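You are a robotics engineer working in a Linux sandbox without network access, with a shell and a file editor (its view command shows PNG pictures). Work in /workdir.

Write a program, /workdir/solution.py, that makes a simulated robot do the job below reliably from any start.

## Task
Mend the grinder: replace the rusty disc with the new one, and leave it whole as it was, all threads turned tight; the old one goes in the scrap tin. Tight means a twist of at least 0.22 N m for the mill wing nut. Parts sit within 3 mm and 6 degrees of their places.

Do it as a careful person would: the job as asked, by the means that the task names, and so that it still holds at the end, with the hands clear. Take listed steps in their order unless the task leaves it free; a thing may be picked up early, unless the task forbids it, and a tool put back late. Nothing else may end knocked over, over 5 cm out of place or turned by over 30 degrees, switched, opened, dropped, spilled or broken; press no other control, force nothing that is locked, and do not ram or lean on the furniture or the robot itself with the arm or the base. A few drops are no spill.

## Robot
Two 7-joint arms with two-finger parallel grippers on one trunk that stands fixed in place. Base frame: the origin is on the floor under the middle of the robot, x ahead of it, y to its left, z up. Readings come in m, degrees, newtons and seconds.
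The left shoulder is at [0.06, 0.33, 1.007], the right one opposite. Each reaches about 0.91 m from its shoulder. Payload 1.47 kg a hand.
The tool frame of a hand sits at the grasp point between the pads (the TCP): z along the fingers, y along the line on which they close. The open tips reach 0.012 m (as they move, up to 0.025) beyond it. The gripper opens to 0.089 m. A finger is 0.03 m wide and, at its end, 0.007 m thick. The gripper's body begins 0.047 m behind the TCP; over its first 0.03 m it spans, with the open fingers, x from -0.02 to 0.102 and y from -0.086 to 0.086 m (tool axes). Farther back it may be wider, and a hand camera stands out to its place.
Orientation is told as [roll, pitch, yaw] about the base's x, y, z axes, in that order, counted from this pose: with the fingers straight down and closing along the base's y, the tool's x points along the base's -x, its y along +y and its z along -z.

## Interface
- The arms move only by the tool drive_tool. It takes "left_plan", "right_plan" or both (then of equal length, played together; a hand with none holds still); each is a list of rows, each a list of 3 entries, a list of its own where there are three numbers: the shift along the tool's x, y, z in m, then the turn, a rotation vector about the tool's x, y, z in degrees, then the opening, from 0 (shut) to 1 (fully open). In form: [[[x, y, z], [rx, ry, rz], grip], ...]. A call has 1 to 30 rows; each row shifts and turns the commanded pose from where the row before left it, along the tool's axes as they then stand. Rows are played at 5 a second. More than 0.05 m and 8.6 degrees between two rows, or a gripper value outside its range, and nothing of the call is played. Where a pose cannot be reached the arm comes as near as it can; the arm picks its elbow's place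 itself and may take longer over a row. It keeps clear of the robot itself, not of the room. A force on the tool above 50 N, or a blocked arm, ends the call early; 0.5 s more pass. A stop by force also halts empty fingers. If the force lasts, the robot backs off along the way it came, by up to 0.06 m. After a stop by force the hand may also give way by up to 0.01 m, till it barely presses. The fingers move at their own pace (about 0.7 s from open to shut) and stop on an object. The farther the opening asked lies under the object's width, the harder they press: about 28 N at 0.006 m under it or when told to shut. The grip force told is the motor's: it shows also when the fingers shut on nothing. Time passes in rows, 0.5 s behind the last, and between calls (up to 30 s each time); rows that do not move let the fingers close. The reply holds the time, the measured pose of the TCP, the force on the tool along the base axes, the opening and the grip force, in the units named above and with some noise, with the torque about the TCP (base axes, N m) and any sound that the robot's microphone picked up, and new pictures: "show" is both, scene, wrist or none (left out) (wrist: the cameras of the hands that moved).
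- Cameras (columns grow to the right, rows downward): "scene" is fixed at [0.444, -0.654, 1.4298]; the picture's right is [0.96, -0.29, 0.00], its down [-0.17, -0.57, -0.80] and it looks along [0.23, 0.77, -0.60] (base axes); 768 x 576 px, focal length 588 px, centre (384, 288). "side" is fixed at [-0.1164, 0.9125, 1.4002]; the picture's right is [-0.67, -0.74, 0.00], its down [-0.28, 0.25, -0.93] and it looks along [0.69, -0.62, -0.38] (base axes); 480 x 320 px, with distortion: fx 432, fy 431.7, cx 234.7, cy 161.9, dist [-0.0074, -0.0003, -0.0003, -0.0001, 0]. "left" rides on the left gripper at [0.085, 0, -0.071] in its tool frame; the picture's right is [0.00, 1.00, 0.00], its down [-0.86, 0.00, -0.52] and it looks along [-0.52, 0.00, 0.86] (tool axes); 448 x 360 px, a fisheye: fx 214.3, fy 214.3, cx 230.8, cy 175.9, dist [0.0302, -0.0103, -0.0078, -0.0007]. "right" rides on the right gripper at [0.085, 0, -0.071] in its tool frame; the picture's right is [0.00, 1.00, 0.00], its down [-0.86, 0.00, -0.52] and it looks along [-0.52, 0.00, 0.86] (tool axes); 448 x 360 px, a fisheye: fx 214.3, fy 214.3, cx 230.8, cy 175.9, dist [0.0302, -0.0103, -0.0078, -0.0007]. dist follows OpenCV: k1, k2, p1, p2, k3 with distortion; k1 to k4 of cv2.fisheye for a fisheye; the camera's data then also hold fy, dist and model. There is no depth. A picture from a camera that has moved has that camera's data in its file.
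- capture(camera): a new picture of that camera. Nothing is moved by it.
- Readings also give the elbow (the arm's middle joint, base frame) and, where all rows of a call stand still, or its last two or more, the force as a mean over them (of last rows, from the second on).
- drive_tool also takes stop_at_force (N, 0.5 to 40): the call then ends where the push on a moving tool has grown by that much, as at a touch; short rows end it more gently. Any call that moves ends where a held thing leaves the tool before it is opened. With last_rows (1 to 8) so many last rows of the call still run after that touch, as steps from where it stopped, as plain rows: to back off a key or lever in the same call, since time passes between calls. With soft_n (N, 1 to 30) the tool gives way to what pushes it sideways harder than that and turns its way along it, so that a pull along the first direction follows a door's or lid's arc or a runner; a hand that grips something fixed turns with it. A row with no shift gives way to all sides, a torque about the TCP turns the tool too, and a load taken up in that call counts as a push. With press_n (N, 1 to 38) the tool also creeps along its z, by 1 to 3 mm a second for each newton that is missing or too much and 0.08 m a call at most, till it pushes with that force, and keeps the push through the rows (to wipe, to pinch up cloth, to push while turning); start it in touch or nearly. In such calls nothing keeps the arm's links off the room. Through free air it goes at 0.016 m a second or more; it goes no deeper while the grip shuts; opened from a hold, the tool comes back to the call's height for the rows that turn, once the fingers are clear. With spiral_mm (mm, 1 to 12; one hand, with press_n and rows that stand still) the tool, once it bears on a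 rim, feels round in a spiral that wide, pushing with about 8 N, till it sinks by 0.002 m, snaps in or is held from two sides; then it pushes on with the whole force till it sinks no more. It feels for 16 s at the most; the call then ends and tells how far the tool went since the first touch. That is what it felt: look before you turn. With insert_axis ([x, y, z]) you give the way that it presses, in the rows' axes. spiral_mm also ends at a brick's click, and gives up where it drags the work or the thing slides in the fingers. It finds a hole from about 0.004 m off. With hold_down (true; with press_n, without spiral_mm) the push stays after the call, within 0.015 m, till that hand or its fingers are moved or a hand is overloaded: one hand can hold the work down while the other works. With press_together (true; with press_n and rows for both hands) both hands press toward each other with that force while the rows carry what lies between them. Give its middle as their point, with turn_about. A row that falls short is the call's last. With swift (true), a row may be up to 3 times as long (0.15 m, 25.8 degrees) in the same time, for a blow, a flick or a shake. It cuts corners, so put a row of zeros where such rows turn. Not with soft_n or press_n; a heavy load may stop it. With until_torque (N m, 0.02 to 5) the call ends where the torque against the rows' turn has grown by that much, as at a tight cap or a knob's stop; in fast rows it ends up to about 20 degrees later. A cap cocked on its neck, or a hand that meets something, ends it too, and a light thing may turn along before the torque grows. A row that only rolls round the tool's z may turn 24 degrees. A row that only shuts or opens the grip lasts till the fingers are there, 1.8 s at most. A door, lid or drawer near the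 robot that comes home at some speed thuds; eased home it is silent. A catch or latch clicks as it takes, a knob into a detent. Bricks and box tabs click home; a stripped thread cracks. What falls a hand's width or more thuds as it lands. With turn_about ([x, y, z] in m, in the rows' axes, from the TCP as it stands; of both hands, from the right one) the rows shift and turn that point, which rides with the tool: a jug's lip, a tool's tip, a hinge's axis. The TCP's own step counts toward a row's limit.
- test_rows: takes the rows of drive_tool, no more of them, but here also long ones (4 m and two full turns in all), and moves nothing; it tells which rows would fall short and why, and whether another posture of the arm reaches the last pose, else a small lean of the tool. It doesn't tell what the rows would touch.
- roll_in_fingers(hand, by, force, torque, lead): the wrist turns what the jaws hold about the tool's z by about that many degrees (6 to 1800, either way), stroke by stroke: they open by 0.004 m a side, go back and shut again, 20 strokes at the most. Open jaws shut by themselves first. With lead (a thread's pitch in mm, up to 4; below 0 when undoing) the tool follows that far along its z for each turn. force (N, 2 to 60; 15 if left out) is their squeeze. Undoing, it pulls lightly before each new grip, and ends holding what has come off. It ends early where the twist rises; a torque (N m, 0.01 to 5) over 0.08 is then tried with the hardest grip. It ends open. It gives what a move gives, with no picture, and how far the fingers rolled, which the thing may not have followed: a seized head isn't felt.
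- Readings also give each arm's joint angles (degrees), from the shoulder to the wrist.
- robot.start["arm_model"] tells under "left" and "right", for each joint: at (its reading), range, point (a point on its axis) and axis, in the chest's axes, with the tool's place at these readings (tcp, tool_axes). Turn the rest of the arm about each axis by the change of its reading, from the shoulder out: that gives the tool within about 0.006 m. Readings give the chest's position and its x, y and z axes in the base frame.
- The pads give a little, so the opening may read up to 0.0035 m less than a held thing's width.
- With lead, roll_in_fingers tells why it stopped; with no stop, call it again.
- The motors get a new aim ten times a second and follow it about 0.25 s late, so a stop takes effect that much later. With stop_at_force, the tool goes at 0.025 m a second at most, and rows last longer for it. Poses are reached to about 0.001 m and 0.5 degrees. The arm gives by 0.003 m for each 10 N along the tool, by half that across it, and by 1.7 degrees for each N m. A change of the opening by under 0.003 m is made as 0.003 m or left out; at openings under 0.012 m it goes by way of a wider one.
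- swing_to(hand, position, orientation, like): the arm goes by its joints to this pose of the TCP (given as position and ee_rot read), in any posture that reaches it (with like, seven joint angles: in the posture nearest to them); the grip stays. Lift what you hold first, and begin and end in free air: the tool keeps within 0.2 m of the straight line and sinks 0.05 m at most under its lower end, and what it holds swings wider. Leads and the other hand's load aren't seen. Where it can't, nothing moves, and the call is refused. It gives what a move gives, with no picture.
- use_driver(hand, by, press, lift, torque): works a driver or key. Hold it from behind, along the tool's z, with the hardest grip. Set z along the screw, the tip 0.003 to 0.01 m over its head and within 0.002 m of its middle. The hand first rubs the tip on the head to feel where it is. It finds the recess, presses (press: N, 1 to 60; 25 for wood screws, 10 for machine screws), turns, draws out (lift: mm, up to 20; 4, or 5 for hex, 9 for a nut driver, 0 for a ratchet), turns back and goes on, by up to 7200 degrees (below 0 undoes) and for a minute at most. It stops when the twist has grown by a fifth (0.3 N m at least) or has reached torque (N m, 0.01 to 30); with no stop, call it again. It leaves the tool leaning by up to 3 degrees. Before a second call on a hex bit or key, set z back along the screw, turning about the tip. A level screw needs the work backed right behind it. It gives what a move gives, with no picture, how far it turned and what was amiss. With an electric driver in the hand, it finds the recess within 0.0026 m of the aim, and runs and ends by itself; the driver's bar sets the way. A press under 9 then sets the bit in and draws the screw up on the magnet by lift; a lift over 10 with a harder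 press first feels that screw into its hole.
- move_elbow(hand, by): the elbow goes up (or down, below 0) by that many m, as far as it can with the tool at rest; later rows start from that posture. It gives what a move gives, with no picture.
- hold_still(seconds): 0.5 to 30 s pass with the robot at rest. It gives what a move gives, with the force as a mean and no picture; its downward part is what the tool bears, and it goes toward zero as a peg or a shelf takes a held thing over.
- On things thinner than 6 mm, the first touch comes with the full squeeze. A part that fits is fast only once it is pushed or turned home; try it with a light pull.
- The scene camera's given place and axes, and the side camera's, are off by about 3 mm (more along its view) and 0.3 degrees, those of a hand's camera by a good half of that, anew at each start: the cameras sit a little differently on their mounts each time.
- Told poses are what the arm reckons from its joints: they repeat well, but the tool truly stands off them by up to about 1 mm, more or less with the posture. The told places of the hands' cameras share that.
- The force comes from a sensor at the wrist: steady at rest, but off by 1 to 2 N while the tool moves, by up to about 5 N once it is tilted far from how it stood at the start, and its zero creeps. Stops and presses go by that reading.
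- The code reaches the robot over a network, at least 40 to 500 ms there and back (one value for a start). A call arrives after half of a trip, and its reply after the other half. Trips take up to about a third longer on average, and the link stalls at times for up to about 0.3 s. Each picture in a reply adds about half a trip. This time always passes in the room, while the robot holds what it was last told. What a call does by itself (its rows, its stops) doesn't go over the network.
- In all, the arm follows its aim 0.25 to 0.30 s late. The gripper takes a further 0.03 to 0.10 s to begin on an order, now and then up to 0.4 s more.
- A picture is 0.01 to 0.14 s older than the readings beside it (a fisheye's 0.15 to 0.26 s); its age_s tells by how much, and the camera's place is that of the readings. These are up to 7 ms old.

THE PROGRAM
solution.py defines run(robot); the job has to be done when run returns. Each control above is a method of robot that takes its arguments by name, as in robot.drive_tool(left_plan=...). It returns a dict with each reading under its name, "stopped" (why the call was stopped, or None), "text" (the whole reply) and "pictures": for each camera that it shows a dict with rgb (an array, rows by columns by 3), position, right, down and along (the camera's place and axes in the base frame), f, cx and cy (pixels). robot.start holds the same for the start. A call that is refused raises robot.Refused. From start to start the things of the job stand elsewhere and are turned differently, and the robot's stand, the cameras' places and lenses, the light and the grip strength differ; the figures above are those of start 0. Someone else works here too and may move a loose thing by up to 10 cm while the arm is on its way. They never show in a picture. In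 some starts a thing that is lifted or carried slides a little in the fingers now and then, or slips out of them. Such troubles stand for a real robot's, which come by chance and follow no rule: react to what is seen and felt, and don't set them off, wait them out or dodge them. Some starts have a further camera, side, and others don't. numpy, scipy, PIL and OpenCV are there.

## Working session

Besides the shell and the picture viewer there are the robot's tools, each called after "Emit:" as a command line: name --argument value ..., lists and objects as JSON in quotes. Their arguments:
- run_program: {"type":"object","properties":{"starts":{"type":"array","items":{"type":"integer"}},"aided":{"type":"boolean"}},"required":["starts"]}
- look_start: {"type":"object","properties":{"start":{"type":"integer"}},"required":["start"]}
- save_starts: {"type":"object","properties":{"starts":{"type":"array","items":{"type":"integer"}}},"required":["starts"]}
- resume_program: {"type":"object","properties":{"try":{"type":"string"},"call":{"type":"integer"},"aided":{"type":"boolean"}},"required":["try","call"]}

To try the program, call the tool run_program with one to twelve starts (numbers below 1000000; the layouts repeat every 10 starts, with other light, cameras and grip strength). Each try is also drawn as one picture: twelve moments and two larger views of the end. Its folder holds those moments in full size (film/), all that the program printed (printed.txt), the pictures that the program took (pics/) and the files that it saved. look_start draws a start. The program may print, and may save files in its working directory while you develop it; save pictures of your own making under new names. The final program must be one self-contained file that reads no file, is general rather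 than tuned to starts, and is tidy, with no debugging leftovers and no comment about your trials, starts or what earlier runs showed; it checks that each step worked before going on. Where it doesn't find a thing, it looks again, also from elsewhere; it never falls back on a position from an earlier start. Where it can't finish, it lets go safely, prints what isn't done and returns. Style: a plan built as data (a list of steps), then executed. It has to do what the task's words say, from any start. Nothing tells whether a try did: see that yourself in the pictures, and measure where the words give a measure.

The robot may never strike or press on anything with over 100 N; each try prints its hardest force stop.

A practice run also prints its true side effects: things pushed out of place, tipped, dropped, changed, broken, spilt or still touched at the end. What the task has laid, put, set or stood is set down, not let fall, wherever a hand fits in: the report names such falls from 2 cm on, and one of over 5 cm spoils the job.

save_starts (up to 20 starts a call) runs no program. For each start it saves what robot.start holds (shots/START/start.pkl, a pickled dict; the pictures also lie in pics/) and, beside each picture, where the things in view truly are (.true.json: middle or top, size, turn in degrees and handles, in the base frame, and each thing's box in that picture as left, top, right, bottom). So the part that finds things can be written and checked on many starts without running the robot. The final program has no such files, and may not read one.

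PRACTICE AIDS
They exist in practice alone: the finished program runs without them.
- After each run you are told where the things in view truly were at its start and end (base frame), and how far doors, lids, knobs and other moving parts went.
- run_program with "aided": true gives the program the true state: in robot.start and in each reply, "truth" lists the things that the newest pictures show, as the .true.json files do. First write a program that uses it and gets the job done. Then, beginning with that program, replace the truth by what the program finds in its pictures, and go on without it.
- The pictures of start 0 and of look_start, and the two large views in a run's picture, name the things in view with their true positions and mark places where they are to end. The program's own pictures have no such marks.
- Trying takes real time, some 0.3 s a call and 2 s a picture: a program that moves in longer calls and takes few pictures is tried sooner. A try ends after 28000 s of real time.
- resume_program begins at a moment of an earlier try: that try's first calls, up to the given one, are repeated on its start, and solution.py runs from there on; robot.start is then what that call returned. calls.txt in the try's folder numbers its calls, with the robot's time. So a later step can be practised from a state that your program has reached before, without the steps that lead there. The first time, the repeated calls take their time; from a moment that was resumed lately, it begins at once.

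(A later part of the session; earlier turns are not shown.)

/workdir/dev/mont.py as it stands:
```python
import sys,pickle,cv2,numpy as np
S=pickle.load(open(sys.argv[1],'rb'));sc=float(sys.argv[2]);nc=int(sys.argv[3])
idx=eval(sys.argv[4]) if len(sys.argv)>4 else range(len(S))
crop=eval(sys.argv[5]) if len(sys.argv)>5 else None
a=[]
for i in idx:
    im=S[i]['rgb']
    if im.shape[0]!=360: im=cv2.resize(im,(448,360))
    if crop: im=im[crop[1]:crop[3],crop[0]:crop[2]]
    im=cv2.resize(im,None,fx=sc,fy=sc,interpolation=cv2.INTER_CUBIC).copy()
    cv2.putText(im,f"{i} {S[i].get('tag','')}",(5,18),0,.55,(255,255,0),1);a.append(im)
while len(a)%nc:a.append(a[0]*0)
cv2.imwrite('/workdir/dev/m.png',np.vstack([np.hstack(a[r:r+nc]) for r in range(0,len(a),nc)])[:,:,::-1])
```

```bash
cd /workdir; R=$(ls -d runs/* | tail -1); grep -v "^\[{" $R/printed.txt | sed 's/ q \[[^]]*\]//' | cut -c1-250;  python3 dev/mont.py $R/shots.pkl 1.7 3 "[0,1,3,4]" "(70,50,390,310)"
```

```text
go left [0.62 0.42 1.  ] 150 [0 0] err [ 0.2 -0.4  0. ] -0.2 [-0.  -0.2] F [ 0.2 -0.2  0.1] T [0.02 0.01 0.01] w 0.0889 t 4.6 None
go left [0.62 0.42 0.78] 150 [0 0] err [-0.6  1.8 -0.7] -0.2 [-0.2  0.1] F [ 0.  -0.3  0. ] T [ 0.05 -0.01  0.  ] w 0.0889 t 6.8 None
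go left [0.62 0.42 0.78] 150 [0 0] err [ 0.5 -0.3  0.8] 0.3 [-0.2  0.1] F [0.2 0.  0.1] T [-0.01  0.01  0.01] w 0.0889 t 7.9 None
go left [0.62 0.42 0.78] 150 [0 0] err [ 0.1 -0.5 -0.3] 0.3 [ 0.3 -0.1] F [0.  0.  0.1] T [0.   0.   0.01] w 0.0889 t 9.1 None
go left [0.62 0.42 0.78] 150 [0 0] err [-1.  -0.1 -0.1] -0.2 [-0.2  0.1] F [-0.1  0.1 -0.2] T [-0.03 -0.01  0.  ] w 0.0889 t 10.2 None
[0.6191, 0.4199, 0.7799]
[0.6191, 0.4199, 0.7799]
jaw 0.089 -> 0.0889 0.0 [0.6191 0.4199 0.7799] F [-0.1  0.2  0.1] T [-0.03 -0.01  0.01] None
go left [0.62  0.42  0.762] 150 [0 0] err [ 0.2 -0.2  0.3] -0.2 [ 0.2 -0. ] F [ 0.2 -0.3  0.1] T [0.04 0.03 0.02] w 0.0889 t 16.4 None
go left [0.62 0.42 0.73] 150 [0 0] err [ 0.5  0.2 12.1] -0.2 [ 0.3 -0.1] F [0.3 0.  0.6] T [-0.02  0.02  0.02] w 0.0889 t 19.8 stopped in row 13 (left hand): the force on the tool changed by as much as was asked; the commanded pose now lies on the ro
TIP 0.089 0.0889 0.0121 [0.3 0.  0.6]
t: 19.8
left_position: [0.6205, 0.4202, 0.7421]
left_ee_rot: [-0.1, 0.3, 149.8]
left_wrist_force: [0.3, 0.0, 0.6]
left_wrist_torque: [-0.02, 0.02, 0.02]
left_width: 0.0889
left_grip_force: 0.1
left_joint angles: [29.1, 48.3, -44.3, 102.2, 44.5, 48.4, -67.0]
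left_elbow: [0.2911, 0.243, 1.174]
right_position: [0.3837, -0.0803, 1.1235]
right_ee_rot: [-0.1, -0.1, -0.1]
right_wrist_force: [0.2, 0.1, 0.1]
right_wrist_torque: [-0.03, 0.02, 0.01]
right_width: 0.0889
right_grip_force: 0.1
right_joint angles: [39.0, -12.5, -1.1, 104.5, -0.4, 88.0, -141.9]
right_elbow: [0.0511, -0.3391, 1.3041]
left joints allow a turn about the tool's z of: [170.0, -250.0]
chest position: [-0.0, 0.0, 1.007]
chest axes: [[1.0, 0.0, 0.0], [0.0, 1.0, 0.0], [0.0, 0.0, 1.0]]
stopped in row 13 (left hand): the force on the tool changed by as much as was asked; the commanded pose now lies on the row's line, as far along as the tool got
go left [0.62 0.42 0.77] 150 [0 0] err [-0.3 -0.2 -0.1] 0.3 [-0.2  0.1] F [-0.1  0.  -0.1] T [ 0.   -0.02  0.  ] w 0.0889 t 21.1 None
jaw 0.07 -> 0.07 0.1 [0.6198 0.4199 0.7698] F [0.1 0.1 0. ] T [-0.02  0.02  0.  ] None
go left [0.62  0.42  0.762] 150 [0 0] err [0.2 0.1 0.3] -0.2 [-0.2  0.1] F [-0.1  0.   0. ] T [-0.01 -0.01  0.  ] w 0.07 t 23.8 None
go left [0.62 0.42 0.73] 150 [0 0] err [ 0.4  0.1 18.3] -0.2 [-0.2  0.1] F [0.1 0.2 0.5] T [-0.02 -0.01  0.  ] w 0.07 t 26.7 stopped in row 10 (left hand): the force on the tool changed by as much as was asked; the commanded pose now lies on the row'
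TIP 0.07 0.07 0.018299999999999983 [0.1 0.2 0.5]
go left [0.62 0.42 0.77] 150 [0 0] err [-0.1 -0.7 -0.6] 0.3 [ 0.1 -0.3] F [ 0.2 -0.9  0. ] T [0.09 0.05 0.  ] w 0.07 t 27.8 None
jaw 0.055 -> 0.0549 0.1 [0.6198 0.4201 0.7693] F [0. 0. 0.] T [0. 0. 0.] None
go left [0.62  0.42  0.762] 150 [0 0] err [ 0.1 -0.2  0.8] -0.2 [0.2 0.1] F [0.1 0.  0.2] T [-0.01  0.01  0.01] w 0.0549 t 30.3 None
go left [0.62 0.42 0.73] 150 [0 0] err [ 0.4  0.3 21.8] -0.2 [0.1 0.1] F [-0.3 -0.4  0.8] T [-0.01  0.01  0.  ] w 0.0553 t 32.8 stopped in row 8 (left hand): the force on the tool changed by as much as was asked; the commanded pose now lies on the ro
TIP 0.055 0.0553 0.02180000000000004 [-0.3 -0.4  0.8]
go left [0.62 0.42 0.77] 150 [0 0] err [-0.3 -0.3 -0.2] 0.3 [0.1 0. ] F [-0.2 -0.4  0.2] T [ 0.04 -0.02  0.  ] w 0.0549 t 34.0 None
jaw 0.045 -> 0.0448 0.1 [0.6201 0.4196 0.7702] F [-0.1 -0.1  0.1] T [ 0.01 -0.01  0.01] None
go left [0.62  0.42  0.762] 150 [0 0] err [ 0.1 -0.1 -0.2] -0.2 [-0.5 -0.2] F [0.  0.  0.2] T [-0.01  0.    0.  ] w 0.0448 t 36.5 None
go left [0.62 0.42 0.73] 150 [0 0] err [ 0.2 -0.2 23.5] -0.2 [-0.4 -0.2] F [-0.4 -0.3  0.8] T [ 0.02 -0.02  0.  ] w 0.0448 t 38.6 stopped in row 6 (left hand): the force on the tool changed by as much as was asked; the commanded pose now lies on the 
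TIP 0.045 0.0448 0.023499999999999965 [-0.4 -0.3  0.8]
go left [0.62 0.42 0.77] 150 [0 0] err [-1.1 -0.1 -0.4] 0.3 [0.2 0.1] F [0.  0.2 0.1] T [-0.04  0.01  0.  ] w 0.0448 t 39.8 None
jaw 0.035 -> 0.0347 0.1 [0.6192 0.4201 0.7697] F [ 0.1 -0.1  0.1] T [0.01 0.02 0.  ] None
go left [0.62  0.42  0.762] 150 [0 0] err [0.  0.  0.1] -0.2 [0.2 0.1] F [ 0.2  0.1 -0.2] T [-0.01  0.02  0.01] w 0.0347 t 42.2 None
go left [0.62 0.42 0.73] 150 [0 0] err [ 0.5 -0.1 24.2] -0.2 [0.2 0.1] F [-0.1 -0.1  0.6] T [-0.01  0.02  0.01] w 0.0347 t 44.5 stopped in row 7 (left hand): the force on the tool changed by as much as was asked; the commanded pose now lies on the ro
TIP 0.035 0.0347 0.0242 [-0.1 -0.1  0.6]
go left [0.62 0.42 0.77] 150 [0 0] err [-0.8  0.1  0.5] 0.0 [0. 0.] F [0.1 0.1 0.2] T [-0.02  0.01  0.  ] w 0.0347 t 45.6 None
jaw 0.026 -> 0.0259 0.0 [0.6193 0.4202 0.7706] F [-0.1  0.   0. ] T [ 0.   -0.02  0.  ] None
go left [0.62  0.42  0.762] 150 [0 0] err [ 0.7  0.  -0.5] 0.0 [0. 0.] F [0.1 0.1 0. ] T [-0.01  0.01  0.  ] w 0.0259 t 48.0 None
go left [0.62 0.42 0.73] 150 [0 0] err [ 0.7  0.1 24.9] 0.0 [0. 0.] F [0.2 0.1 0.3] T [0.   0.01 0.01] w 0.0259 t 50.1 stopped in row 6 (left hand): the force on the tool changed by as much as was asked; the commanded pose now lies on the row's line,
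TIP 0.026 0.0259 0.024900000000000033 [0.2 0.1 0.3]
go left [0.62 0.42 0.77] 150 [0 0] err [-1.   0.1 -0.4] 0.0 [0. 0.] F [0.2 0.2 0.5] T [-0.03  0.03  0.  ] w 0.0259 t 51.2 None
jaw 0.017 -> 0.0168 0.0 [0.6193 0.4204 0.7698] F [0.2 0.1 0.1] T [-0.01  0.03  0.01] None
go left [0.62  0.42  0.762] 150 [0 0] err [ 0.2 -0.2  0.4] 0.0 [0. 0.] F [0.1 0.1 0. ] T [-0.01  0.01  0.  ] w 0.0168 t 53.7 None
go left [0.62 0.42 0.73] 150 [0 0] err [-0.1 -0.2 24.8] 0.0 [0. 0.] F [ 0.2 -0.1  0.4] T [0.02 0.03 0.01] w 0.0168 t 55.7 stopped in row 6 (left hand): the force on the tool changed by as much as was asked; the commanded pose now lies on the row's li
TIP 0.017 0.0168 0.024800000000000044 [ 0.2 -0.1  0.4]
go left [0.62 0.42 0.77] 150 [0 0] err [ 0.5 -0.9  0. ] 0.0 [-0.  -0.1] F [-0.3  0.1  0.1] T [-0.01 -0.04  0.  ] w 0.0168 t 56.9 None
jaw 0.008 -> 0.008 0.1 [0.6208 0.4193 0.7702] F [ 0.   0.  -0.1] T [-0.01  0.    0.  ] None
go left [0.62  0.42  0.762] 150 [0 0] err [ 0.3  0.7 -0.1] 0.0 [0. 0.] F [-0.1  0.1  0.2] T [-0.02 -0.01  0.  ] w 0.008 t 59.4 None
go left [0.62 0.42 0.73] 150 [0 0] err [-0.2  0.6 24.7] 0.0 [0. 0.] F [0.  0.  0.7] T [0.01 0.   0.01] w 0.008 t 61.4 stopped in row 6 (left hand): the force on the tool changed by as much as was asked; the commanded pose now lies on the row's line, 
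TIP 0.008 0.008 0.024700000000000055 [0.  0.  0.7]
go left [0.62 0.42 0.77] 150 [0 0] err [ 0.   0.  -0.2] 0.0 [0. 0.] F [ 0.2 -0.1  0.3] T [0.01 0.03 0.  ] w 0.008 t 62.5 None
jaw 0 -> 0.0 22.6 [0.6202 0.4201 0.7698] F [0. 0. 0.] T [-0.01  0.    0.  ] None
go left [0.62  0.42  0.762] 150 [0 0] err [-0.3 -0.6  0.5] 0.0 [ 0.1 -0. ] F [0.2 0.  0.1] T [0.   0.04 0.01] w 0.0 t 65.0 None
go left [0.62 0.42 0.73] 150 [0 0] err [-0.4  0.1 24. ] 0.0 [-0.  -0.1] F [ 0.  -0.1  0.3] T [0.02 0.   0.01] w 0.0 t 67.3 stopped in row 7 (left hand): the force on the tool changed by as much as was asked; the commanded pose now lies on the row's l
TIP 0 0.0 0.02400000000000002 [ 0.  -0.1  0.3]
go left [0.62 0.42 0.77] 150 [0 0] err [-0.5 -0.3  0. ] 0.0 [0. 0.] F [-0.2 -0.1  0.3] T [ 0.01 -0.02  0.  ] w 0.0 t 68.5 None
go left [0.62 0.42 0.95] 150 [0 0] err [1.1 0.1 0.3] 0.0 [0. 0.] F [-0.1  0.  -0.3] T [-0.01 -0.02  0.  ] w 0.0 t 70.4 None
jaw 0.05 -> 0.05 0.0 [0.6214 0.4198 0.9499] F [0.1 0.  0.1] T [-0.01  0.01  0.  ] None
go left [0.667 0.319 0.93 ] 129.0 [0 0] err [ 0.5  0.8 -0.2] 0.2 [-0.2 -0. ] F [-0.1 -0.1  0. ] T [ 0.01 -0.01  0.  ] w 0.05 t 74.3 None
go left [0.667 0.319 0.883] 129.0 [0 0] err [-0.3 -1.3 -0.2] 0.2 [-0.2 -0. ] F [0.1 0.  0.4] T [0.   0.02 0.01] w 0.05 t 77.9 None
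jaw 0.011 -> 0.0168 21.0 [0.667  0.3184 0.8827] F [-0.7  0.   0.5] T [ 0.06 -0.02  0.  ] None
go left [0.665  0.3184 0.8827] 129.0 [0 0] err [1.8 0.  0. ] 0.1 [0.4 0. ] F [ 5.8  0.9 -0.2] T [-0.07 -0.09  0.  ] w 0.0168 t 82.0 None
go left [0.663  0.3184 0.8827] 129.0 [0 0] err [ 0.9  0.3 -0.1] 0.2 [0.6 0.1] F [ 8.1  1.1 -0.1] T [-0.04 -0.1   0.04] w 0.0168 t 83.4 None
go left [0.661  0.3184 0.8827] 129.0 [0 0] err [0.  0.9 0.2] 0.3 [-0.1 -0.1] F [7.4 1.3 0. ] T [-0.01 -0.16  0.03] w 0.0168 t 84.8 None
go left [0.659  0.3184 0.8827] 129.0 [0 0] err [-0.8  1.1  0.2] 0.0 [-0.1  0.2] F [5.8 2.7 0.1] T [ 0.   -0.05  0.01] w 0.0168 t 86.1 None
go left [0.667  0.3184 0.8827] 129.0 [0 0] err [-5.8  2.4  0.3] -0.2 [-0.9  0. ] F [-7.6  5.3  2.7] T [ 0.09  0.17 -0.03] w 0.0168 t 87.9 None
go left [0.667  0.3184 0.8827] 137.0 [0 0] err [0.3 2.1 0.4] 0.2 [0.1 0.4] F [-6.7  7.5  2.5] T [0.12 0.2  0.04] w 0.0168 t 89.0 None
go left [0.667  0.3184 0.8827] 145.0 [0 0] err [1.8 1.8 0.4] 0.4 [0.1 0.3] F [-2.8  9.9  1.4] T [0.18 0.11 0.06] w 0.0164 t 90.1 None
go left [0.667  0.3184 0.8827] 153.0 [0 0] err [ 0.9 -5.6 -0.1] -0.7 [ 0.1 -0.4] F [-2.7  4.6  1.9] T [ 0.13 -0.03 -0.13] w 0.0161 t 91.2 None
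Traceback (most recent call last):
  File "solution.py", line 83, in run
    L.go(p,y+a,(0,0),n=1)
    ~~~~^^^^^^^^^^^^^^^^^
  File "solution.py", line 41, in go
    r=s.play(s.rows(p,yaw,lean,step,ang,n=n),**k)
  File "solution.py", line 36, in play
    r=s.take(s.robot.drive_tool(**{s.hand+'_plan':rows[i:i+30]},**k))
             ~~~~~~~~~~~~~~~~~~^^^^^^^^^^^^^^^^^^^^^^^^^^^^^^^^^^^^^
Refused: row 1 steps farther than a row can; nothing movedTraceback (most recent call last):
  File "/workdir/dev/mont.py", line 7, in <module>
    im=S[i]['rgb']
       ~^^^
IndexError: list index out of range
```

View /workdir/dev/m.png

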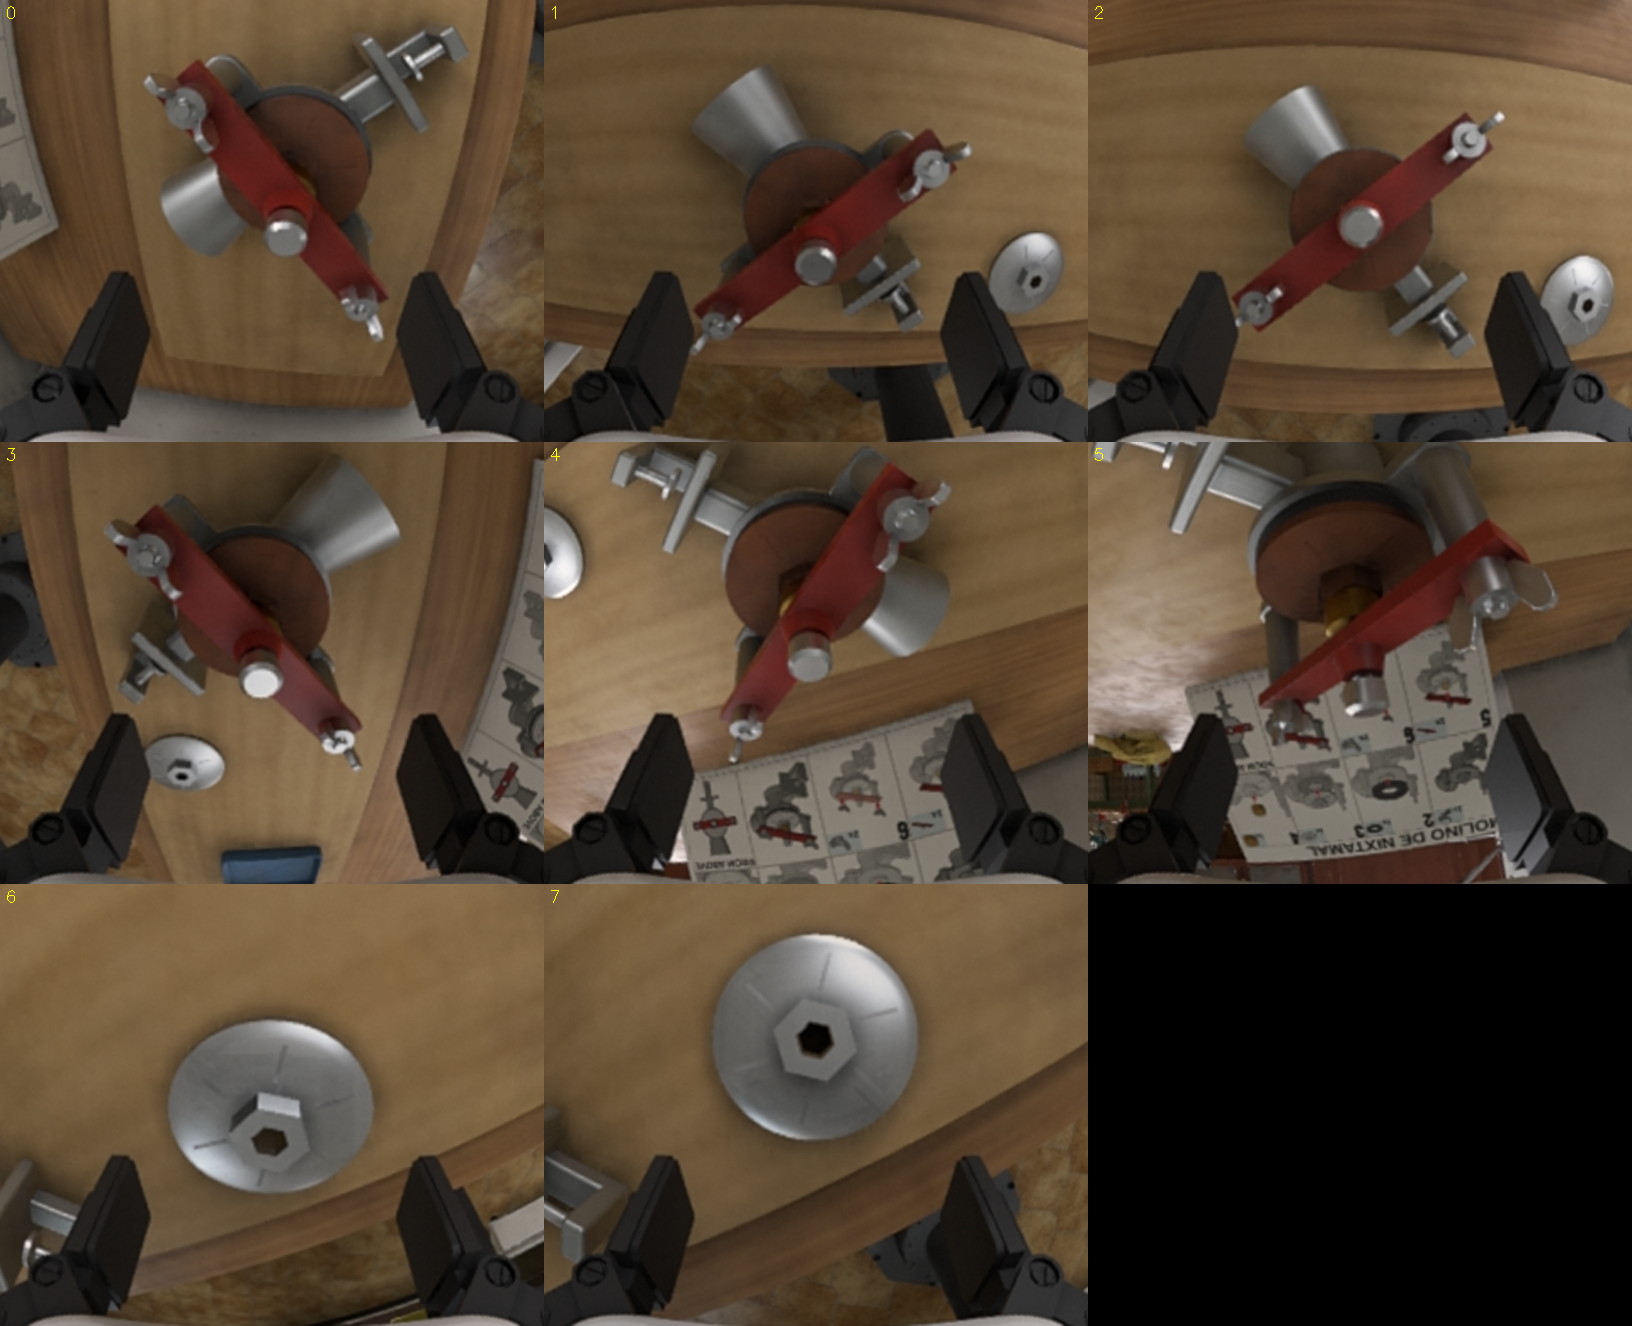

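```bash
cd /workdir; cat > dev/lib0.py <<'E'
import numpy as np, cv2, pickle, re
from scipy.spatial.transform import Rotation as Rot
np.set_printoptions(suppress=True,linewidth=200)
LOG=open('log.txt','w')
def log(*a): print(*a,file=LOG,flush=True)
R0=np.diag([-1.,1.,-1.])
SH={'left':np.array([.06,.33,1.007]),'right':np.array([.06,-.33,1.007])}
def rz(d): return Rot.from_euler('z',d,degrees=True).as_matrix()
def ori(yaw,lean=(0,0)):
    return Rot.from_rotvec([lean[1],-lean[0],0],degrees=True).as_matrix()@rz(yaw)@R0
def split(R):
    z=R[:,2]; h=np.hypot(z[0],z[1]); a=np.degrees(np.arctan2(h,-z[2]))
    lean=z[:2]/max(h,1e-9)*a
    M=Rot.from_rotvec([lean[1],-lean[0],0],degrees=True).as_matrix().T@R@R0
    return np.degrees(np.arctan2(M[1,0],M[0,0])),lean
class Arm:
    def __init__(s,robot,hand):
        s.robot=robot;s.hand=hand;s.take(robot.start);s.sync()
        s.grip=min(1,s.width/.089) if robot.start[hand+'_grip_force']<3 else max(0,s.width-.007)/.089
    def sync(s): s.cp,s.cyaw,s.clean=s.p.copy(),s.yaw,s.lean.copy()
    def take(s,r):
        h=s.hand;s.r=r
        s.p=np.array(r[h+'_position']);s.R=Rot.from_euler('xyz',r[h+'_ee_rot'],degrees=True).as_matrix()@R0
        s.q=np.array(r[h+'_joint angles']);s.width=r[h+'_width'];s.F=np.array(r[h+'_wrist_force']);s.T=np.array(r[h+'_wrist_torque'])
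        y,s.lean=split(s.R)
        g=(s.q[6]+180) if h=='left' else -(s.q[6]+180)
        s.yaw=y+360*round((g-y)/360)
        return r
    def say(s,tag):
        log(tag,'p',s.p,'y',round(s.yaw,1),'e',np.round((s.p-s.cp)*1000,1),round(s.yaw-s.cyaw,1),np.round(s.lean-s.clean,1),'F',s.F,'T',s.T,'w',s.width,s.r[s.hand+'_grip_force'],'t',s.r['t'],(s.r['stopped'] or '')[:90],[l for l in s.r['text'].split('\n') if 'sound' in l or 'heard' in l] or '')
    def path(s,p,yaw,lean,step=.04,ang=8,n=None):
        p=np.array(p,float);lean=np.array(lean,float)
        n=n or max(1,int(np.ceil(max(np.linalg.norm(p-s.cp)/step,np.hypot(yaw-s.cyaw,np.linalg.norm(lean-s.clean))/ang))))
        return [(s.cp+u*(p-s.cp),s.cyaw+u*(yaw-s.cyaw),s.clean+u*(lean-s.clean),s.grip) for u in np.arange(1,n+1)/n]
    def rows(s,way):
        out=[];P,R=s.cp,ori(s.cyaw,s.clean)
        for P2,y,l,g in way:
            R2=ori(y,l)
            out.append([(R.T@(P2-P)).tolist(),Rot.from_matrix(R.T@R2).as_rotvec(degrees=True).tolist(),float(g)]);P,R=P2,R2
        return out
    def play(s,way,tag='go',**k):
        for i in range(0,len(way),30):
            w=way[i:i+30];prev=(s.cp,s.cyaw,s.clean)
            r=s.take(s.robot.drive_tool(**{s.hand+'_plan':s.rows(w)},**k))
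            s.cp,s.cyaw,s.clean=np.array(w[-1][0]),w[-1][1],np.array(w[-1][2]);s.grip=w[-1][3]
            if r['stopped'] or 'press_n' in k or 'soft_n' in k:
                a=np.array(w[-1][0])-prev[0]
                if np.linalg.norm(a)>1e-6 and 'stop_at_force' in k:
                    u=a@(s.p-prev[0])/(a@a);s.cp=prev[0]+u*a;s.cyaw=prev[1]+u*(s.cyaw-prev[1]);s.clean=prev[2]+u*(s.clean-prev[2])
                else: s.sync()
                if r['stopped']: break
        s.say(tag)
        return r
    def go(s,p,yaw=None,lean=None,step=.04,ang=8,n=None,**k):
        yaw=s.cyaw if yaw is None else yaw;lean=s.clean if lean is None else lean
        return s.play(s.path(p,yaw,lean,step,ang,n=n),**k)
    def jaw(s,w,n=1):
        return s.play([(s.cp,s.cyaw,s.clean,float(np.clip(w/.089,0,1)))]*n,'jaw')
SHOTS=[]
def snap(robot,cam,tag=''):
    r=robot.capture(camera=cam);p=dict(r['pictures'][cam]);p['tag']=tag;p['cam']=cam;p['truth']=r.get('truth')
    SHOTS.append(p);pickle.dump(SHOTS,open('shots.pkl','wb'));return p
def things(r,name): 
    return [x for x in r['truth'] if x['name']==name]
def tr(p,*names):
    log('   TRUTH',[(x['name'][-8:],x.get('centre'),x.get('yaw'),x.get('tilt')) for x in p['truth'] if any(n in x['name'] for n in names)])
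E
cat > dev/e3.py <<'E'
def run(robot):
    L=Arm(robot,'left')
    g=things(robot.start,'red mill yoke')[0];c=np.array(g['centre']);gy=g['yaw']
    n=np.array(things(robot.start,'mill wing nut')[0]['centre'])
    y=gy+180
    L.go([n[0],n[1],1.0],y,(0,0))
    L.jaw(.05)
    L.go([n[0],n[1],.93],y,(0,0))
    L.go([n[0],n[1],.883],y,(0,0),step=.01)
    L.go(L.cp)
    snap(robot,'left')
    L.jaw(.0)
    snap(robot,'left')
    p=L.cp.copy()
    for a in range(6,61,6):
        L.go(p,y+a,(0,0),n=1)
    tr(snap(robot,'left'),'nut')
    L.go(p+[0,0,.0006],y+180,ang=20)
    tr(snap(robot,'left'),'nut')
    for k in range(6):
        L.jaw(.05)
        L.go(L.cp,y,ang=22)
        L.jaw(0)
        L.go(L.cp+[0,0,.0006],y+180,ang=20)
        tr(snap(robot,'left'),'nut')
E
cat dev/lib0.py dev/e3.py > solution.py
cat > dev/last.sh <<'E'
R=$(ls -d /workdir/runs/* | tail -1); echo $R
E
```

```text
(no output)
```

Emit:
run_program --starts '[0]' --aided true

```text
start 0: the program ran to its end; ended at 84 s after 51 calls; force stops 0; side effects: mill nut0 is still touched; picture: runs/004_start0/film.png
truly, at the start (base frame, m): spare corn grinder middle [0.694, 0.257, 0.801], turned -51.0 degrees; fixed grinding ring middle [0.708, 0.268, 0.804], turned -51.0 degrees; new disc middle [0.628, 0.059, 0.74], turned 76.0 degrees; brass thrust cup middle [0.708, 0.268, 0.838], turned -51.0 degrees; red mill yoke middle [0.708, 0.268, 0.865], turned -51.0 degrees; mill wing nut middle [0.667, 0.319, 0.867], turned -51.0 degrees; mill wing nut middle [0.749, 0.216, 0.867], turned -51.0 degrees; rusty disc middle [0.708, 0.268, 0.819], turned -51.0 degrees; scrap tin top [0.72, -0.203, 0.734], turned -92.0 degrees
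truly, at the end (base frame, m): spare corn grinder middle [0.694, 0.257, 0.801], turned -51.0 degrees; fixed grinding ring middle [0.708, 0.268, 0.804], turned -51.0 degrees; new disc middle [0.628, 0.059, 0.74], turned 76.0 degrees; brass thrust cup middle [0.708, 0.268, 0.838], turned -51.0 degrees; red mill yoke middle [0.708, 0.268, 0.865], turned -51.0 degrees; mill wing nut middle [0.666, 0.319, 0.872], turned 109.0 degrees; mill wing nut middle [0.749, 0.216, 0.867], turned -51.0 degrees; rusty disc middle [0.708, 0.268, 0.819], turned -51.0 degrees; scrap tin top [0.72, -0.203, 0.734], turned -92.0 degrees; mill board middle [0.712, 0.143, 0.725], turned -92.0 degrees; corn mill leaflet middle [1.068, 0.173, 0.853], turned -89.0 degrees
```

```bash
cd /workdir; R=$(ls -d runs/* | tail -1); cut -c1-200 $R/log.txt;  python3 dev/mont.py $R/shots.pkl 2.5 3 "[0,1,2,3,6,9]" "(140,130,320,300)"
```

```text
go p [0.6672 0.3184 0.9997] y 129.3 e [ 0.2 -0.6 -0.3] 0.3 [ 0.1 -0.1] F [0.3 0.1 0.1] T [-0.03  0.04  0.01] w 0.0889 0.0 t 4.3  
jaw p [0.6669 0.3184 0.9999] y 129.2 e [-0.1 -0.6 -0.1] 0.2 [ 0.1 -0.1] F [-0.1  0.   0.2] T [ 0.   -0.01  0.01] w 0.05 0.0 t 5.8  
go p [0.667  0.3184 0.93  ] y 129.1 e [ 0.  -0.6  0. ] 0.1 [ 0.1 -0.1] F [-0.2 -0.3  0.5] T [ 0.06 -0.03  0.01] w 0.05 0.2 t 7.1  
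go p [0.6668 0.319  0.8833] y 129.2 e [-0.2  0.   0.3] 0.2 [ 0.1 -0.1] F [0. 0. 0.] T [ 0.   -0.01  0.02] w 0.05 0.0 t 9.1  
go p [0.6667 0.3187 0.8835] y 129.2 e [-0.3 -0.3  0.5] 0.2 [ 0.1 -0.1] F [ 0.1 -0.1  0. ] T [0.01 0.01 0.01] w 0.05 0.1 t 10.2  
jaw p [0.6668 0.319  0.8835] y 129.2 e [-0.2  0.   0.5] 0.2 [ 0.1 -0. ] F [0.8 0.9 0. ] T [-0.08  0.08  0.02] w 0.0168 27.8 t 12.3  
go p [0.6673 0.3187 0.8835] y 134.7 e [ 0.3 -0.3  0.5] -0.3 [ 0.1 -0. ] F [1.3 0.2 0. ] T [ 0.07 -0.11 -0.05] w 0.0168 28.3 t 14.1  
go p [0.6669 0.3193 0.8835] y 141.3 e [-0.1  0.3  0.5] 0.3 [-0.2  0.2] F [0.  0.3 0.2] T [ 0.07 -0.08  0.  ] w 0.0164 28.0 t 15.2  
go p [0.6671 0.3191 0.8835] y 146.9 e [0.1 0.1 0.5] -0.1 [-0.1  0.2] F [1.2 2.2 0.1] T [-0.01 -0.05  0.05] w 0.0161 28.4 t 16.4  
go p [0.6672 0.3192 0.8834] y 152.6 e [0.2 0.2 0.4] -0.4 [-0.2  0.1] F [-0.3  1.   0.3] T [ 0.18 -0.11 -0.13] w 0.0161 27.9 t 17.5  
go p [0.6672 0.3193 0.8835] y 159.0 e [0.2 0.3 0.5] 0.0 [-0.2  0.1] F [1.6 2.3 0.3] T [ 0.04  0.01 -0.06] w 0.0161 27.9 t 18.6  
go p [0.6673 0.3194 0.8835] y 165.1 e [0.3 0.4 0.5] 0.1 [-0.2  0.1] F [1.8 2.2 0.2] T [-0.02  0.03 -0.03] w 0.0161 27.3 t 19.8  
go p [0.6673 0.3195 0.8835] y 170.9 e [0.3 0.5 0.5] -0.1 [-0.2  0. ] F [1.7 2.4 0.1] T [-0.06  0.   -0.03] w 0.0161 28.1 t 21.0  
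go p [0.6673 0.3195 0.8834] y 177.2 e [0.3 0.5 0.4] 0.2 [-0.2  0. ] F [1.8 2.9 0.2] T [-0.06  0.06 -0.03] w 0.0161 28.1 t 22.1  
go p [0.6673 0.3196 0.8834] y 183.0 e [0.3 0.6 0.4] 0.0 [-0.3 -0. ] F [1.6 2.8 0.1] T [-0.03  0.   -0.03] w 0.0161 28.1 t 23.2  
go p [0.6672 0.3197 0.8834] y 188.9 e [0.2 0.7 0.4] -0.1 [-0.3 -0. ] F [1.8 2.6 0.1] T [-0.01  0.02 -0.04] w 0.0161 27.8 t 24.4  
   TRUTH [('wing nut', [0.667, 0.319, 0.868], -12.0, 0), ('wing nut', [0.749, 0.216, 0.867], -51.0, 0)]
go p [0.6657 0.3206 0.8839] y 309.2 e [-1.3  1.6  0.3] 0.2 [ 0.1 -0.1] F [-2.1  3.5  0.1] T [-0.05 -0.06 -0.01] w 0.0161 28.3 t 27.1  
   TRUTH [('wing nut', [0.667, 0.319, 0.868], 108.0, 0), ('wing nut', [0.749, 0.216, 0.867], -51.0, 0)]
jaw p [0.6666 0.3188 0.8838] y 309.2 e [-0.4 -0.2  0.2] 0.2 [ 0.1 -0.1] F [ 0.  -0.1  0. ] T [0.02 0.01 0.01] w 0.05 0.0 t 29.3  
go p [0.6669 0.3187 0.8836] y 128.8 e [-0.1 -0.3  0. ] -0.2 [-0.2 -0.1] F [0.2 0.3 0.5] T [-0.03  0.03  0.  ] w 0.05 0.1 t 32.2  
jaw p [0.6668 0.319  0.8835] y 128.9 e [-0.2  0.  -0.1] -0.1 [-0.2 -0.1] F [ 0.   0.3 -0.1] T [ 0.03 -0.06 -0.01] w 0.0161 28.1 t 33.7  
go p [0.6656 0.3204 0.8842] y 309.4 e [-1.4  1.4 -0. ] 0.4 [-0.2  0.2] F [-1.3  3.1  0. ] T [ 0.02 -0.05 -0.04] w 0.0161 27.7 t 36.4  
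   TRUTH [('wing nut', [0.666, 0.319, 0.869], -71.0, 0), ('wing nut', [0.749, 0.216, 0.867], -51.0, 0)]
jaw p [0.6665 0.319  0.8842] y 308.9 e [-0.5  0.  -0. ] -0.1 [-0.1  0.3] F [ 0.3 -0.3  0. ] T [0.04 0.04 0.01] w 0.05 0.0 t 38.6  
go p [0.6668 0.3192 0.8847] y 128.7 e [-0.2  0.2  0.5] -0.3 [-0.1  0.1] F [-0.2  0.4  0.2] T [-0.06 -0.03  0.  ] w 0.05 0.0 t 41.3  
jaw p [0.6667 0.3191 0.8847] y 128.9 e [-0.3  0.1  0.5] -0.1 [-0.1  0.1] F [-0.6  0.   0.1] T [-0.04  0.01  0.01] w 0.0161 27.6 t 42.9  
go p [0.6655 0.3202 0.8856] y 309.2 e [-1.5  1.2  0.8] 0.2 [-0.1  0.1] F [-1.9  3.   0.2] T [-0.02  0.   -0.04] w 0.0161 28.0 t 45.6  
   TRUTH [('wing nut', [0.666, 0.319, 0.869], 109.0, 0), ('wing nut', [0.749, 0.216, 0.867], -51.0, 0)]
jaw p [0.6665 0.3191 0.8856] y 309.3 e [-0.5  0.1  0.8] 0.3 [-0.1  0.1] F [-0.2  0.   0.2] T [ 0.01 -0.03  0.01] w 0.05 0.1 t 47.7  
go p [0.6667 0.3191 0.8857] y 128.7 e [-0.3  0.1  0.9] -0.3 [0. 0.] F [-0.1 -0.3 -0.2] T [0.04 0.   0.  ] w 0.05 0.1 t 50.5  
jaw p [0.6668 0.3192 0.8852] y 128.8 e [-0.2  0.2  0.4] -0.2 [-0.1  0.1] F [-0.4 -0.1  0.3] T [ 0.01 -0.03  0.02] w 0.0161 27.4 t 52.1  
go p [0.6659 0.32   0.886 ] y 309.4 e [-1.1  1.   0.6] 0.4 [-0.3  0.2] F [-1.8  3.2  0.1] T [ 0.01 -0.03 -0.03] w 0.0161 28.0 t 54.8  
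   TRUTH [('wing nut', [0.667, 0.319, 0.87], -71.0, 0), ('wing nut', [0.749, 0.216, 0.867], -51.0, 0)]
jaw p [0.6667 0.3186 0.8867] y 309.0 e [-0.3 -0.4  1.3] 0.0 [0.2 0. ] F [-0.2  0.   0.1] T [ 0.01 -0.02  0.01] w 0.05 0.0 t 56.9  
go p [0.667  0.3183 0.8868] y 128.8 e [ 0.  -0.7  1.4] -0.2 [-0.1  0. ] F [ 0.2  0.1 -0.2] T [-0.02  0.03  0.01] w 0.05 0.1 t 59.6  
jaw p [0.6671 0.3185 0.887 ] y 129.1 e [ 0.1 -0.5  1.6] 0.1 [-0.1  0.1] F [0.3 0.2 0.1] T [ 0.02 -0.01 -0.01] w 0.0161 28.4 t 61.2  
go p [0.6653 0.3205 0.8875] y 309.5 e [-1.7  1.5  1.5] 0.5 [-0.3  0.2] F [-3.9  3.7  0.5] T [-0.01  0.   -0.03] w 0.0161 27.7 t 63.9  
   TRUTH [('wing nut', [0.666, 0.319, 0.871], 109.0, 0), ('wing nut', [0.749, 0.216, 0.867], -51.0, 0)]
jaw p [0.6652 0.3205 0.8875] y 309.7 e [-1.8  1.5  1.5] 0.7 [-0.3  0.3] F [-0.1  0.1  0.1] T [-0.02  0.    0.  ] w 0.05 0.1 t 66.5  
go p [0.6669 0.318  0.8873] y 129.0 e [-0.1 -1.   1.3] 0.0 [-0.2 -0. ] F [ 0.2 -0.1  0. ] T [0.   0.03 0.  ] w 0.05 0.1 t 69.2  
jaw p [0.667  0.3184 0.8875] y 129.2 e [ 0.  -0.6  1.5] 0.2 [-0.1  0. ] F [0.1 0.2 0.3] T [-0.01 -0.03 -0.01] w 0.0161 27.9 t 70.8  
go p [0.6653 0.3205 0.8879] y 309.4 e [-1.7  1.5  1.3] 0.4 [-0.2  0.2] F [-4.1  3.4  0.6] T [ 0.   -0.04 -0.04] w 0.0161 27.6 t 73.5  
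   TRUTH [('wing nut', [0.666, 0.319, 0.871], -71.0, 0), ('wing nut', [0.749, 0.216, 0.867], -51.0, 0)]
jaw p [0.6652 0.3206 0.8879] y 309.6 e [-1.8  1.6  1.3] 0.6 [-0.1  0.3] F [0. 0. 0.] T [0. 0. 0.] w 0.05 0.1 t 75.8  
go p [0.6669 0.3187 0.8886] y 128.8 e [-0.1 -0.3  2. ] -0.2 [-0.2 -0. ] F [-0.3 -0.2  0.4] T [ 0.03 -0.04  0.  ] w 0.05 0.0 t 78.7  
jaw p [0.6668 0.3189 0.8886] y 128.9 e [-0.2 -0.1  2. ] -0.1 [-0.2 -0.1] F [-0.2 -0.3  0.2] T [0.01 0.   0.01] w 0.0161 27.7 t 80.2  
go p [0.6658 0.3199 0.8891] y 309.3 e [-1.2  0.9  1.9] 0.3 [-0.   0.2] F [-2.2  3.   0.3] T [ 0.03  0.02 -0.03] w 0.0161 27.8 t 83.0  
   TRUTH [('wing nut', [0.666, 0.319, 0.872], 109.0, 0), ('wing nut', [0.749, 0.216, 0.867], -51.0, 0)]
```

View /workdir/dev/m.png

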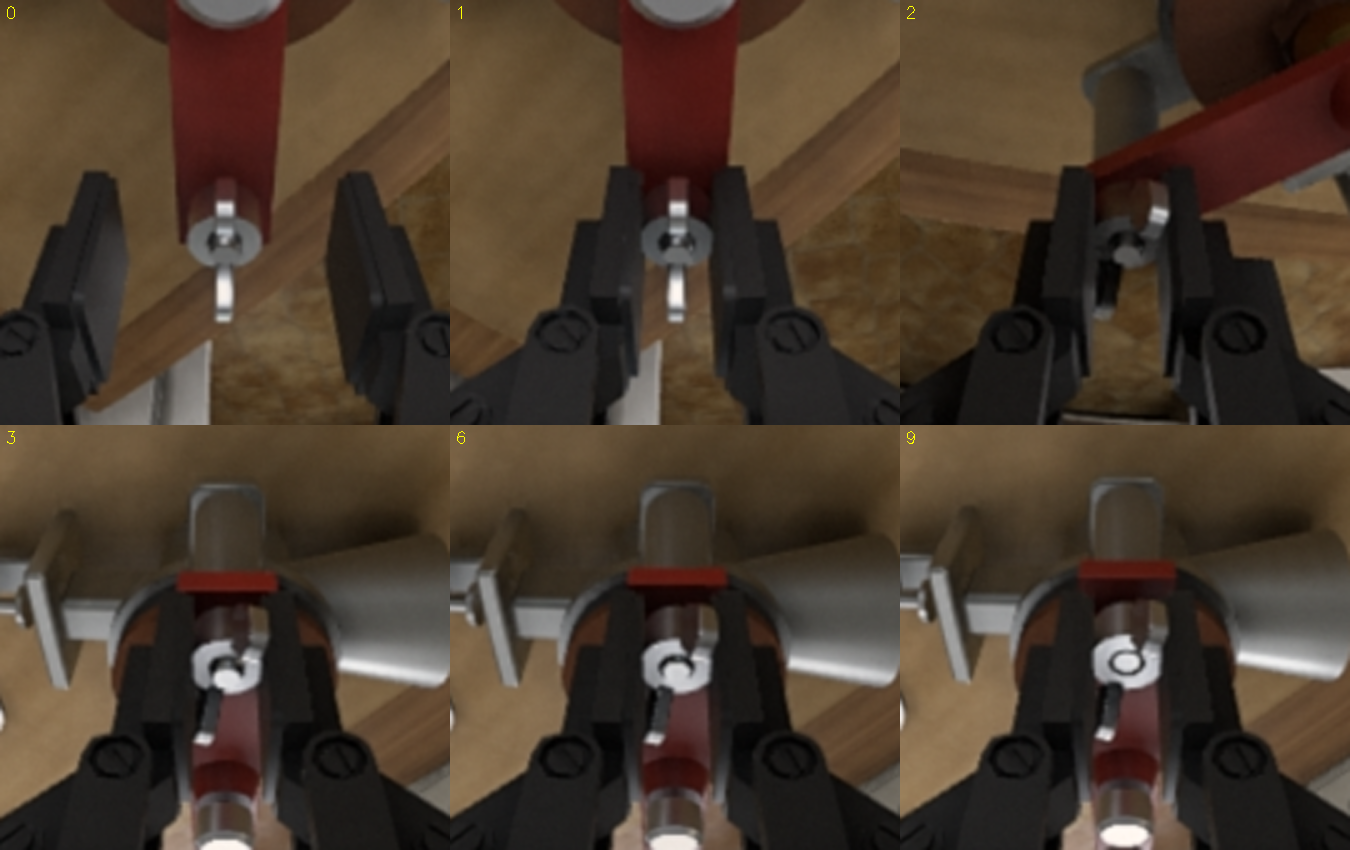

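```bash
cd /workdir; cat > dev/e4.py <<'E'
import time
def stroke(L,xy,z,y0,y1,dz,first=False):
    way=[]
    if not first:
        way+=[(L.cp,L.cyaw,L.clean,.05/.089)]
        p=np.array([xy[0],xy[1],z]);n=int(np.ceil(abs(L.cyaw-y0)/23))
        way+=[(L.cp+(p-L.cp)*u,L.cyaw+(y0-L.cyaw)*u,L.clean,.05/.089) for u in np.arange(1,n+1)/n]
        way+=[(p,y0,L.clean,.05/.089)]
    p=np.array([xy[0],xy[1],z])
    way+=[(p,y0,L.clean,0)]
    n=int(np.ceil(abs(y1-y0)/23))
    way+=[(p+[0,0,dz*u],y0+(y1-y0)*u,L.clean,0) for u in np.arange(1,n+1)/n]
    return L.play(way,'stroke')
def undo(robot,L,n,y,start):
    L.jaw(.05)
    L.go([n[0],n[1],.93],y,(0,0))
    L.go([n[0],n[1],.883],y,(0,0),step=.01)
    for k in range(40):
        z=.883+k*.000625
        stroke(L,n,z,y,y+180+(15 if k==0 else 0),.000625,k==0)
        if k>=start:
            p=L.cp.copy();pm=L.p.copy()
            r=L.go(p+[0,0,.004],step=.0005,stop_at_force=2)
            log('PULL',k,L.p-pm)
            if k%2==0: tr(snap(robot,'left',f'k{k}'),'nut')
            if not r['stopped']: break
            L.go(p)
        if abs(L.p[2]-L.cp[2])>.0007: L.cp[2]=L.p[2]
    L.go(L.cp+[0,0,.006]);tr(snap(robot,'left','off'),'nut')
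    L.go(L.cp+[0,0,.03]);tr(snap(robot,'left','off'),'nut')
def run(robot):
    t0=time.time()
    L=Arm(robot,'left')
    g=things(robot.start,'red mill yoke')[0];c=np.array(g['centre']);gy=g['yaw']
    u=np.array([np.cos(np.radians(gy)),np.sin(np.radians(gy)),0])
    y=gy+180-30
    y=gy+180
    L.go([c[0]-.05,c[1],1.0],y,(0,0))
    for sg,spot,st in((-1,[.62,.40],6),(1,[.68,.42],14)):
        n=c+sg*.066*u
        undo(robot,L,n,y,st)
        L.go([*spot,.93],180)
        L.go([*spot,.765])
        L.go([*spot,.745],step=.002,stop_at_force=2)
        L.jaw(.05);tr(snap(robot,'left','laid'),'nut')
        L.go([*spot,.93])
    log('real',time.time()-t0)
E
cat dev/lib0.py dev/e4.py > solution.py
```

```text
(no output)
```

Emit:
run_program --starts '[0]' --aided true

```text
start 0: the program ran to its end; ended at 240 s after 74 calls; force stops 0; side effects: none; picture: runs/005_start0/film.png
truly, at the start (base frame, m): spare corn grinder middle [0.694, 0.257, 0.801], turned -51.0 degrees; fixed grinding ring middle [0.708, 0.268, 0.804], turned -51.0 degrees; new disc middle [0.628, 0.059, 0.74], turned 76.0 degrees; brass thrust cup middle [0.708, 0.268, 0.838], turned -51.0 degrees; red mill yoke middle [0.708, 0.268, 0.865], turned -51.0 degrees; mill wing nut middle [0.667, 0.319, 0.867], turned -51.0 degrees; mill wing nut middle [0.749, 0.216, 0.867], turned -51.0 degrees; rusty disc middle [0.708, 0.268, 0.819], turned -51.0 degrees; scrap tin top [0.72, -0.203, 0.734], turned -92.0 degrees
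truly, at the end (base frame, m): spare corn grinder middle [0.695, 0.257, 0.801], turned -51.0 degrees; fixed grinding ring middle [0.708, 0.268, 0.804], turned -51.0 degrees; new disc middle [0.628, 0.058, 0.74], turned 76.0 degrees; brass thrust cup middle [0.708, 0.268, 0.838], turned -51.0 degrees; red mill yoke middle [0.708, 0.268, 0.865], turned -51.0 degrees; mill wing nut middle [0.62, 0.4, 0.741], turned -4.0 degrees; mill wing nut middle [0.681, 0.42, 0.741], turned -3.0 degrees; rusty disc middle [0.708, 0.268, 0.819], turned -51.0 degrees; scrap tin top [0.72, -0.203, 0.734], turned -92.0 degrees; mill board middle [0.712, 0.143, 0.725], turned -92.0 degrees
```

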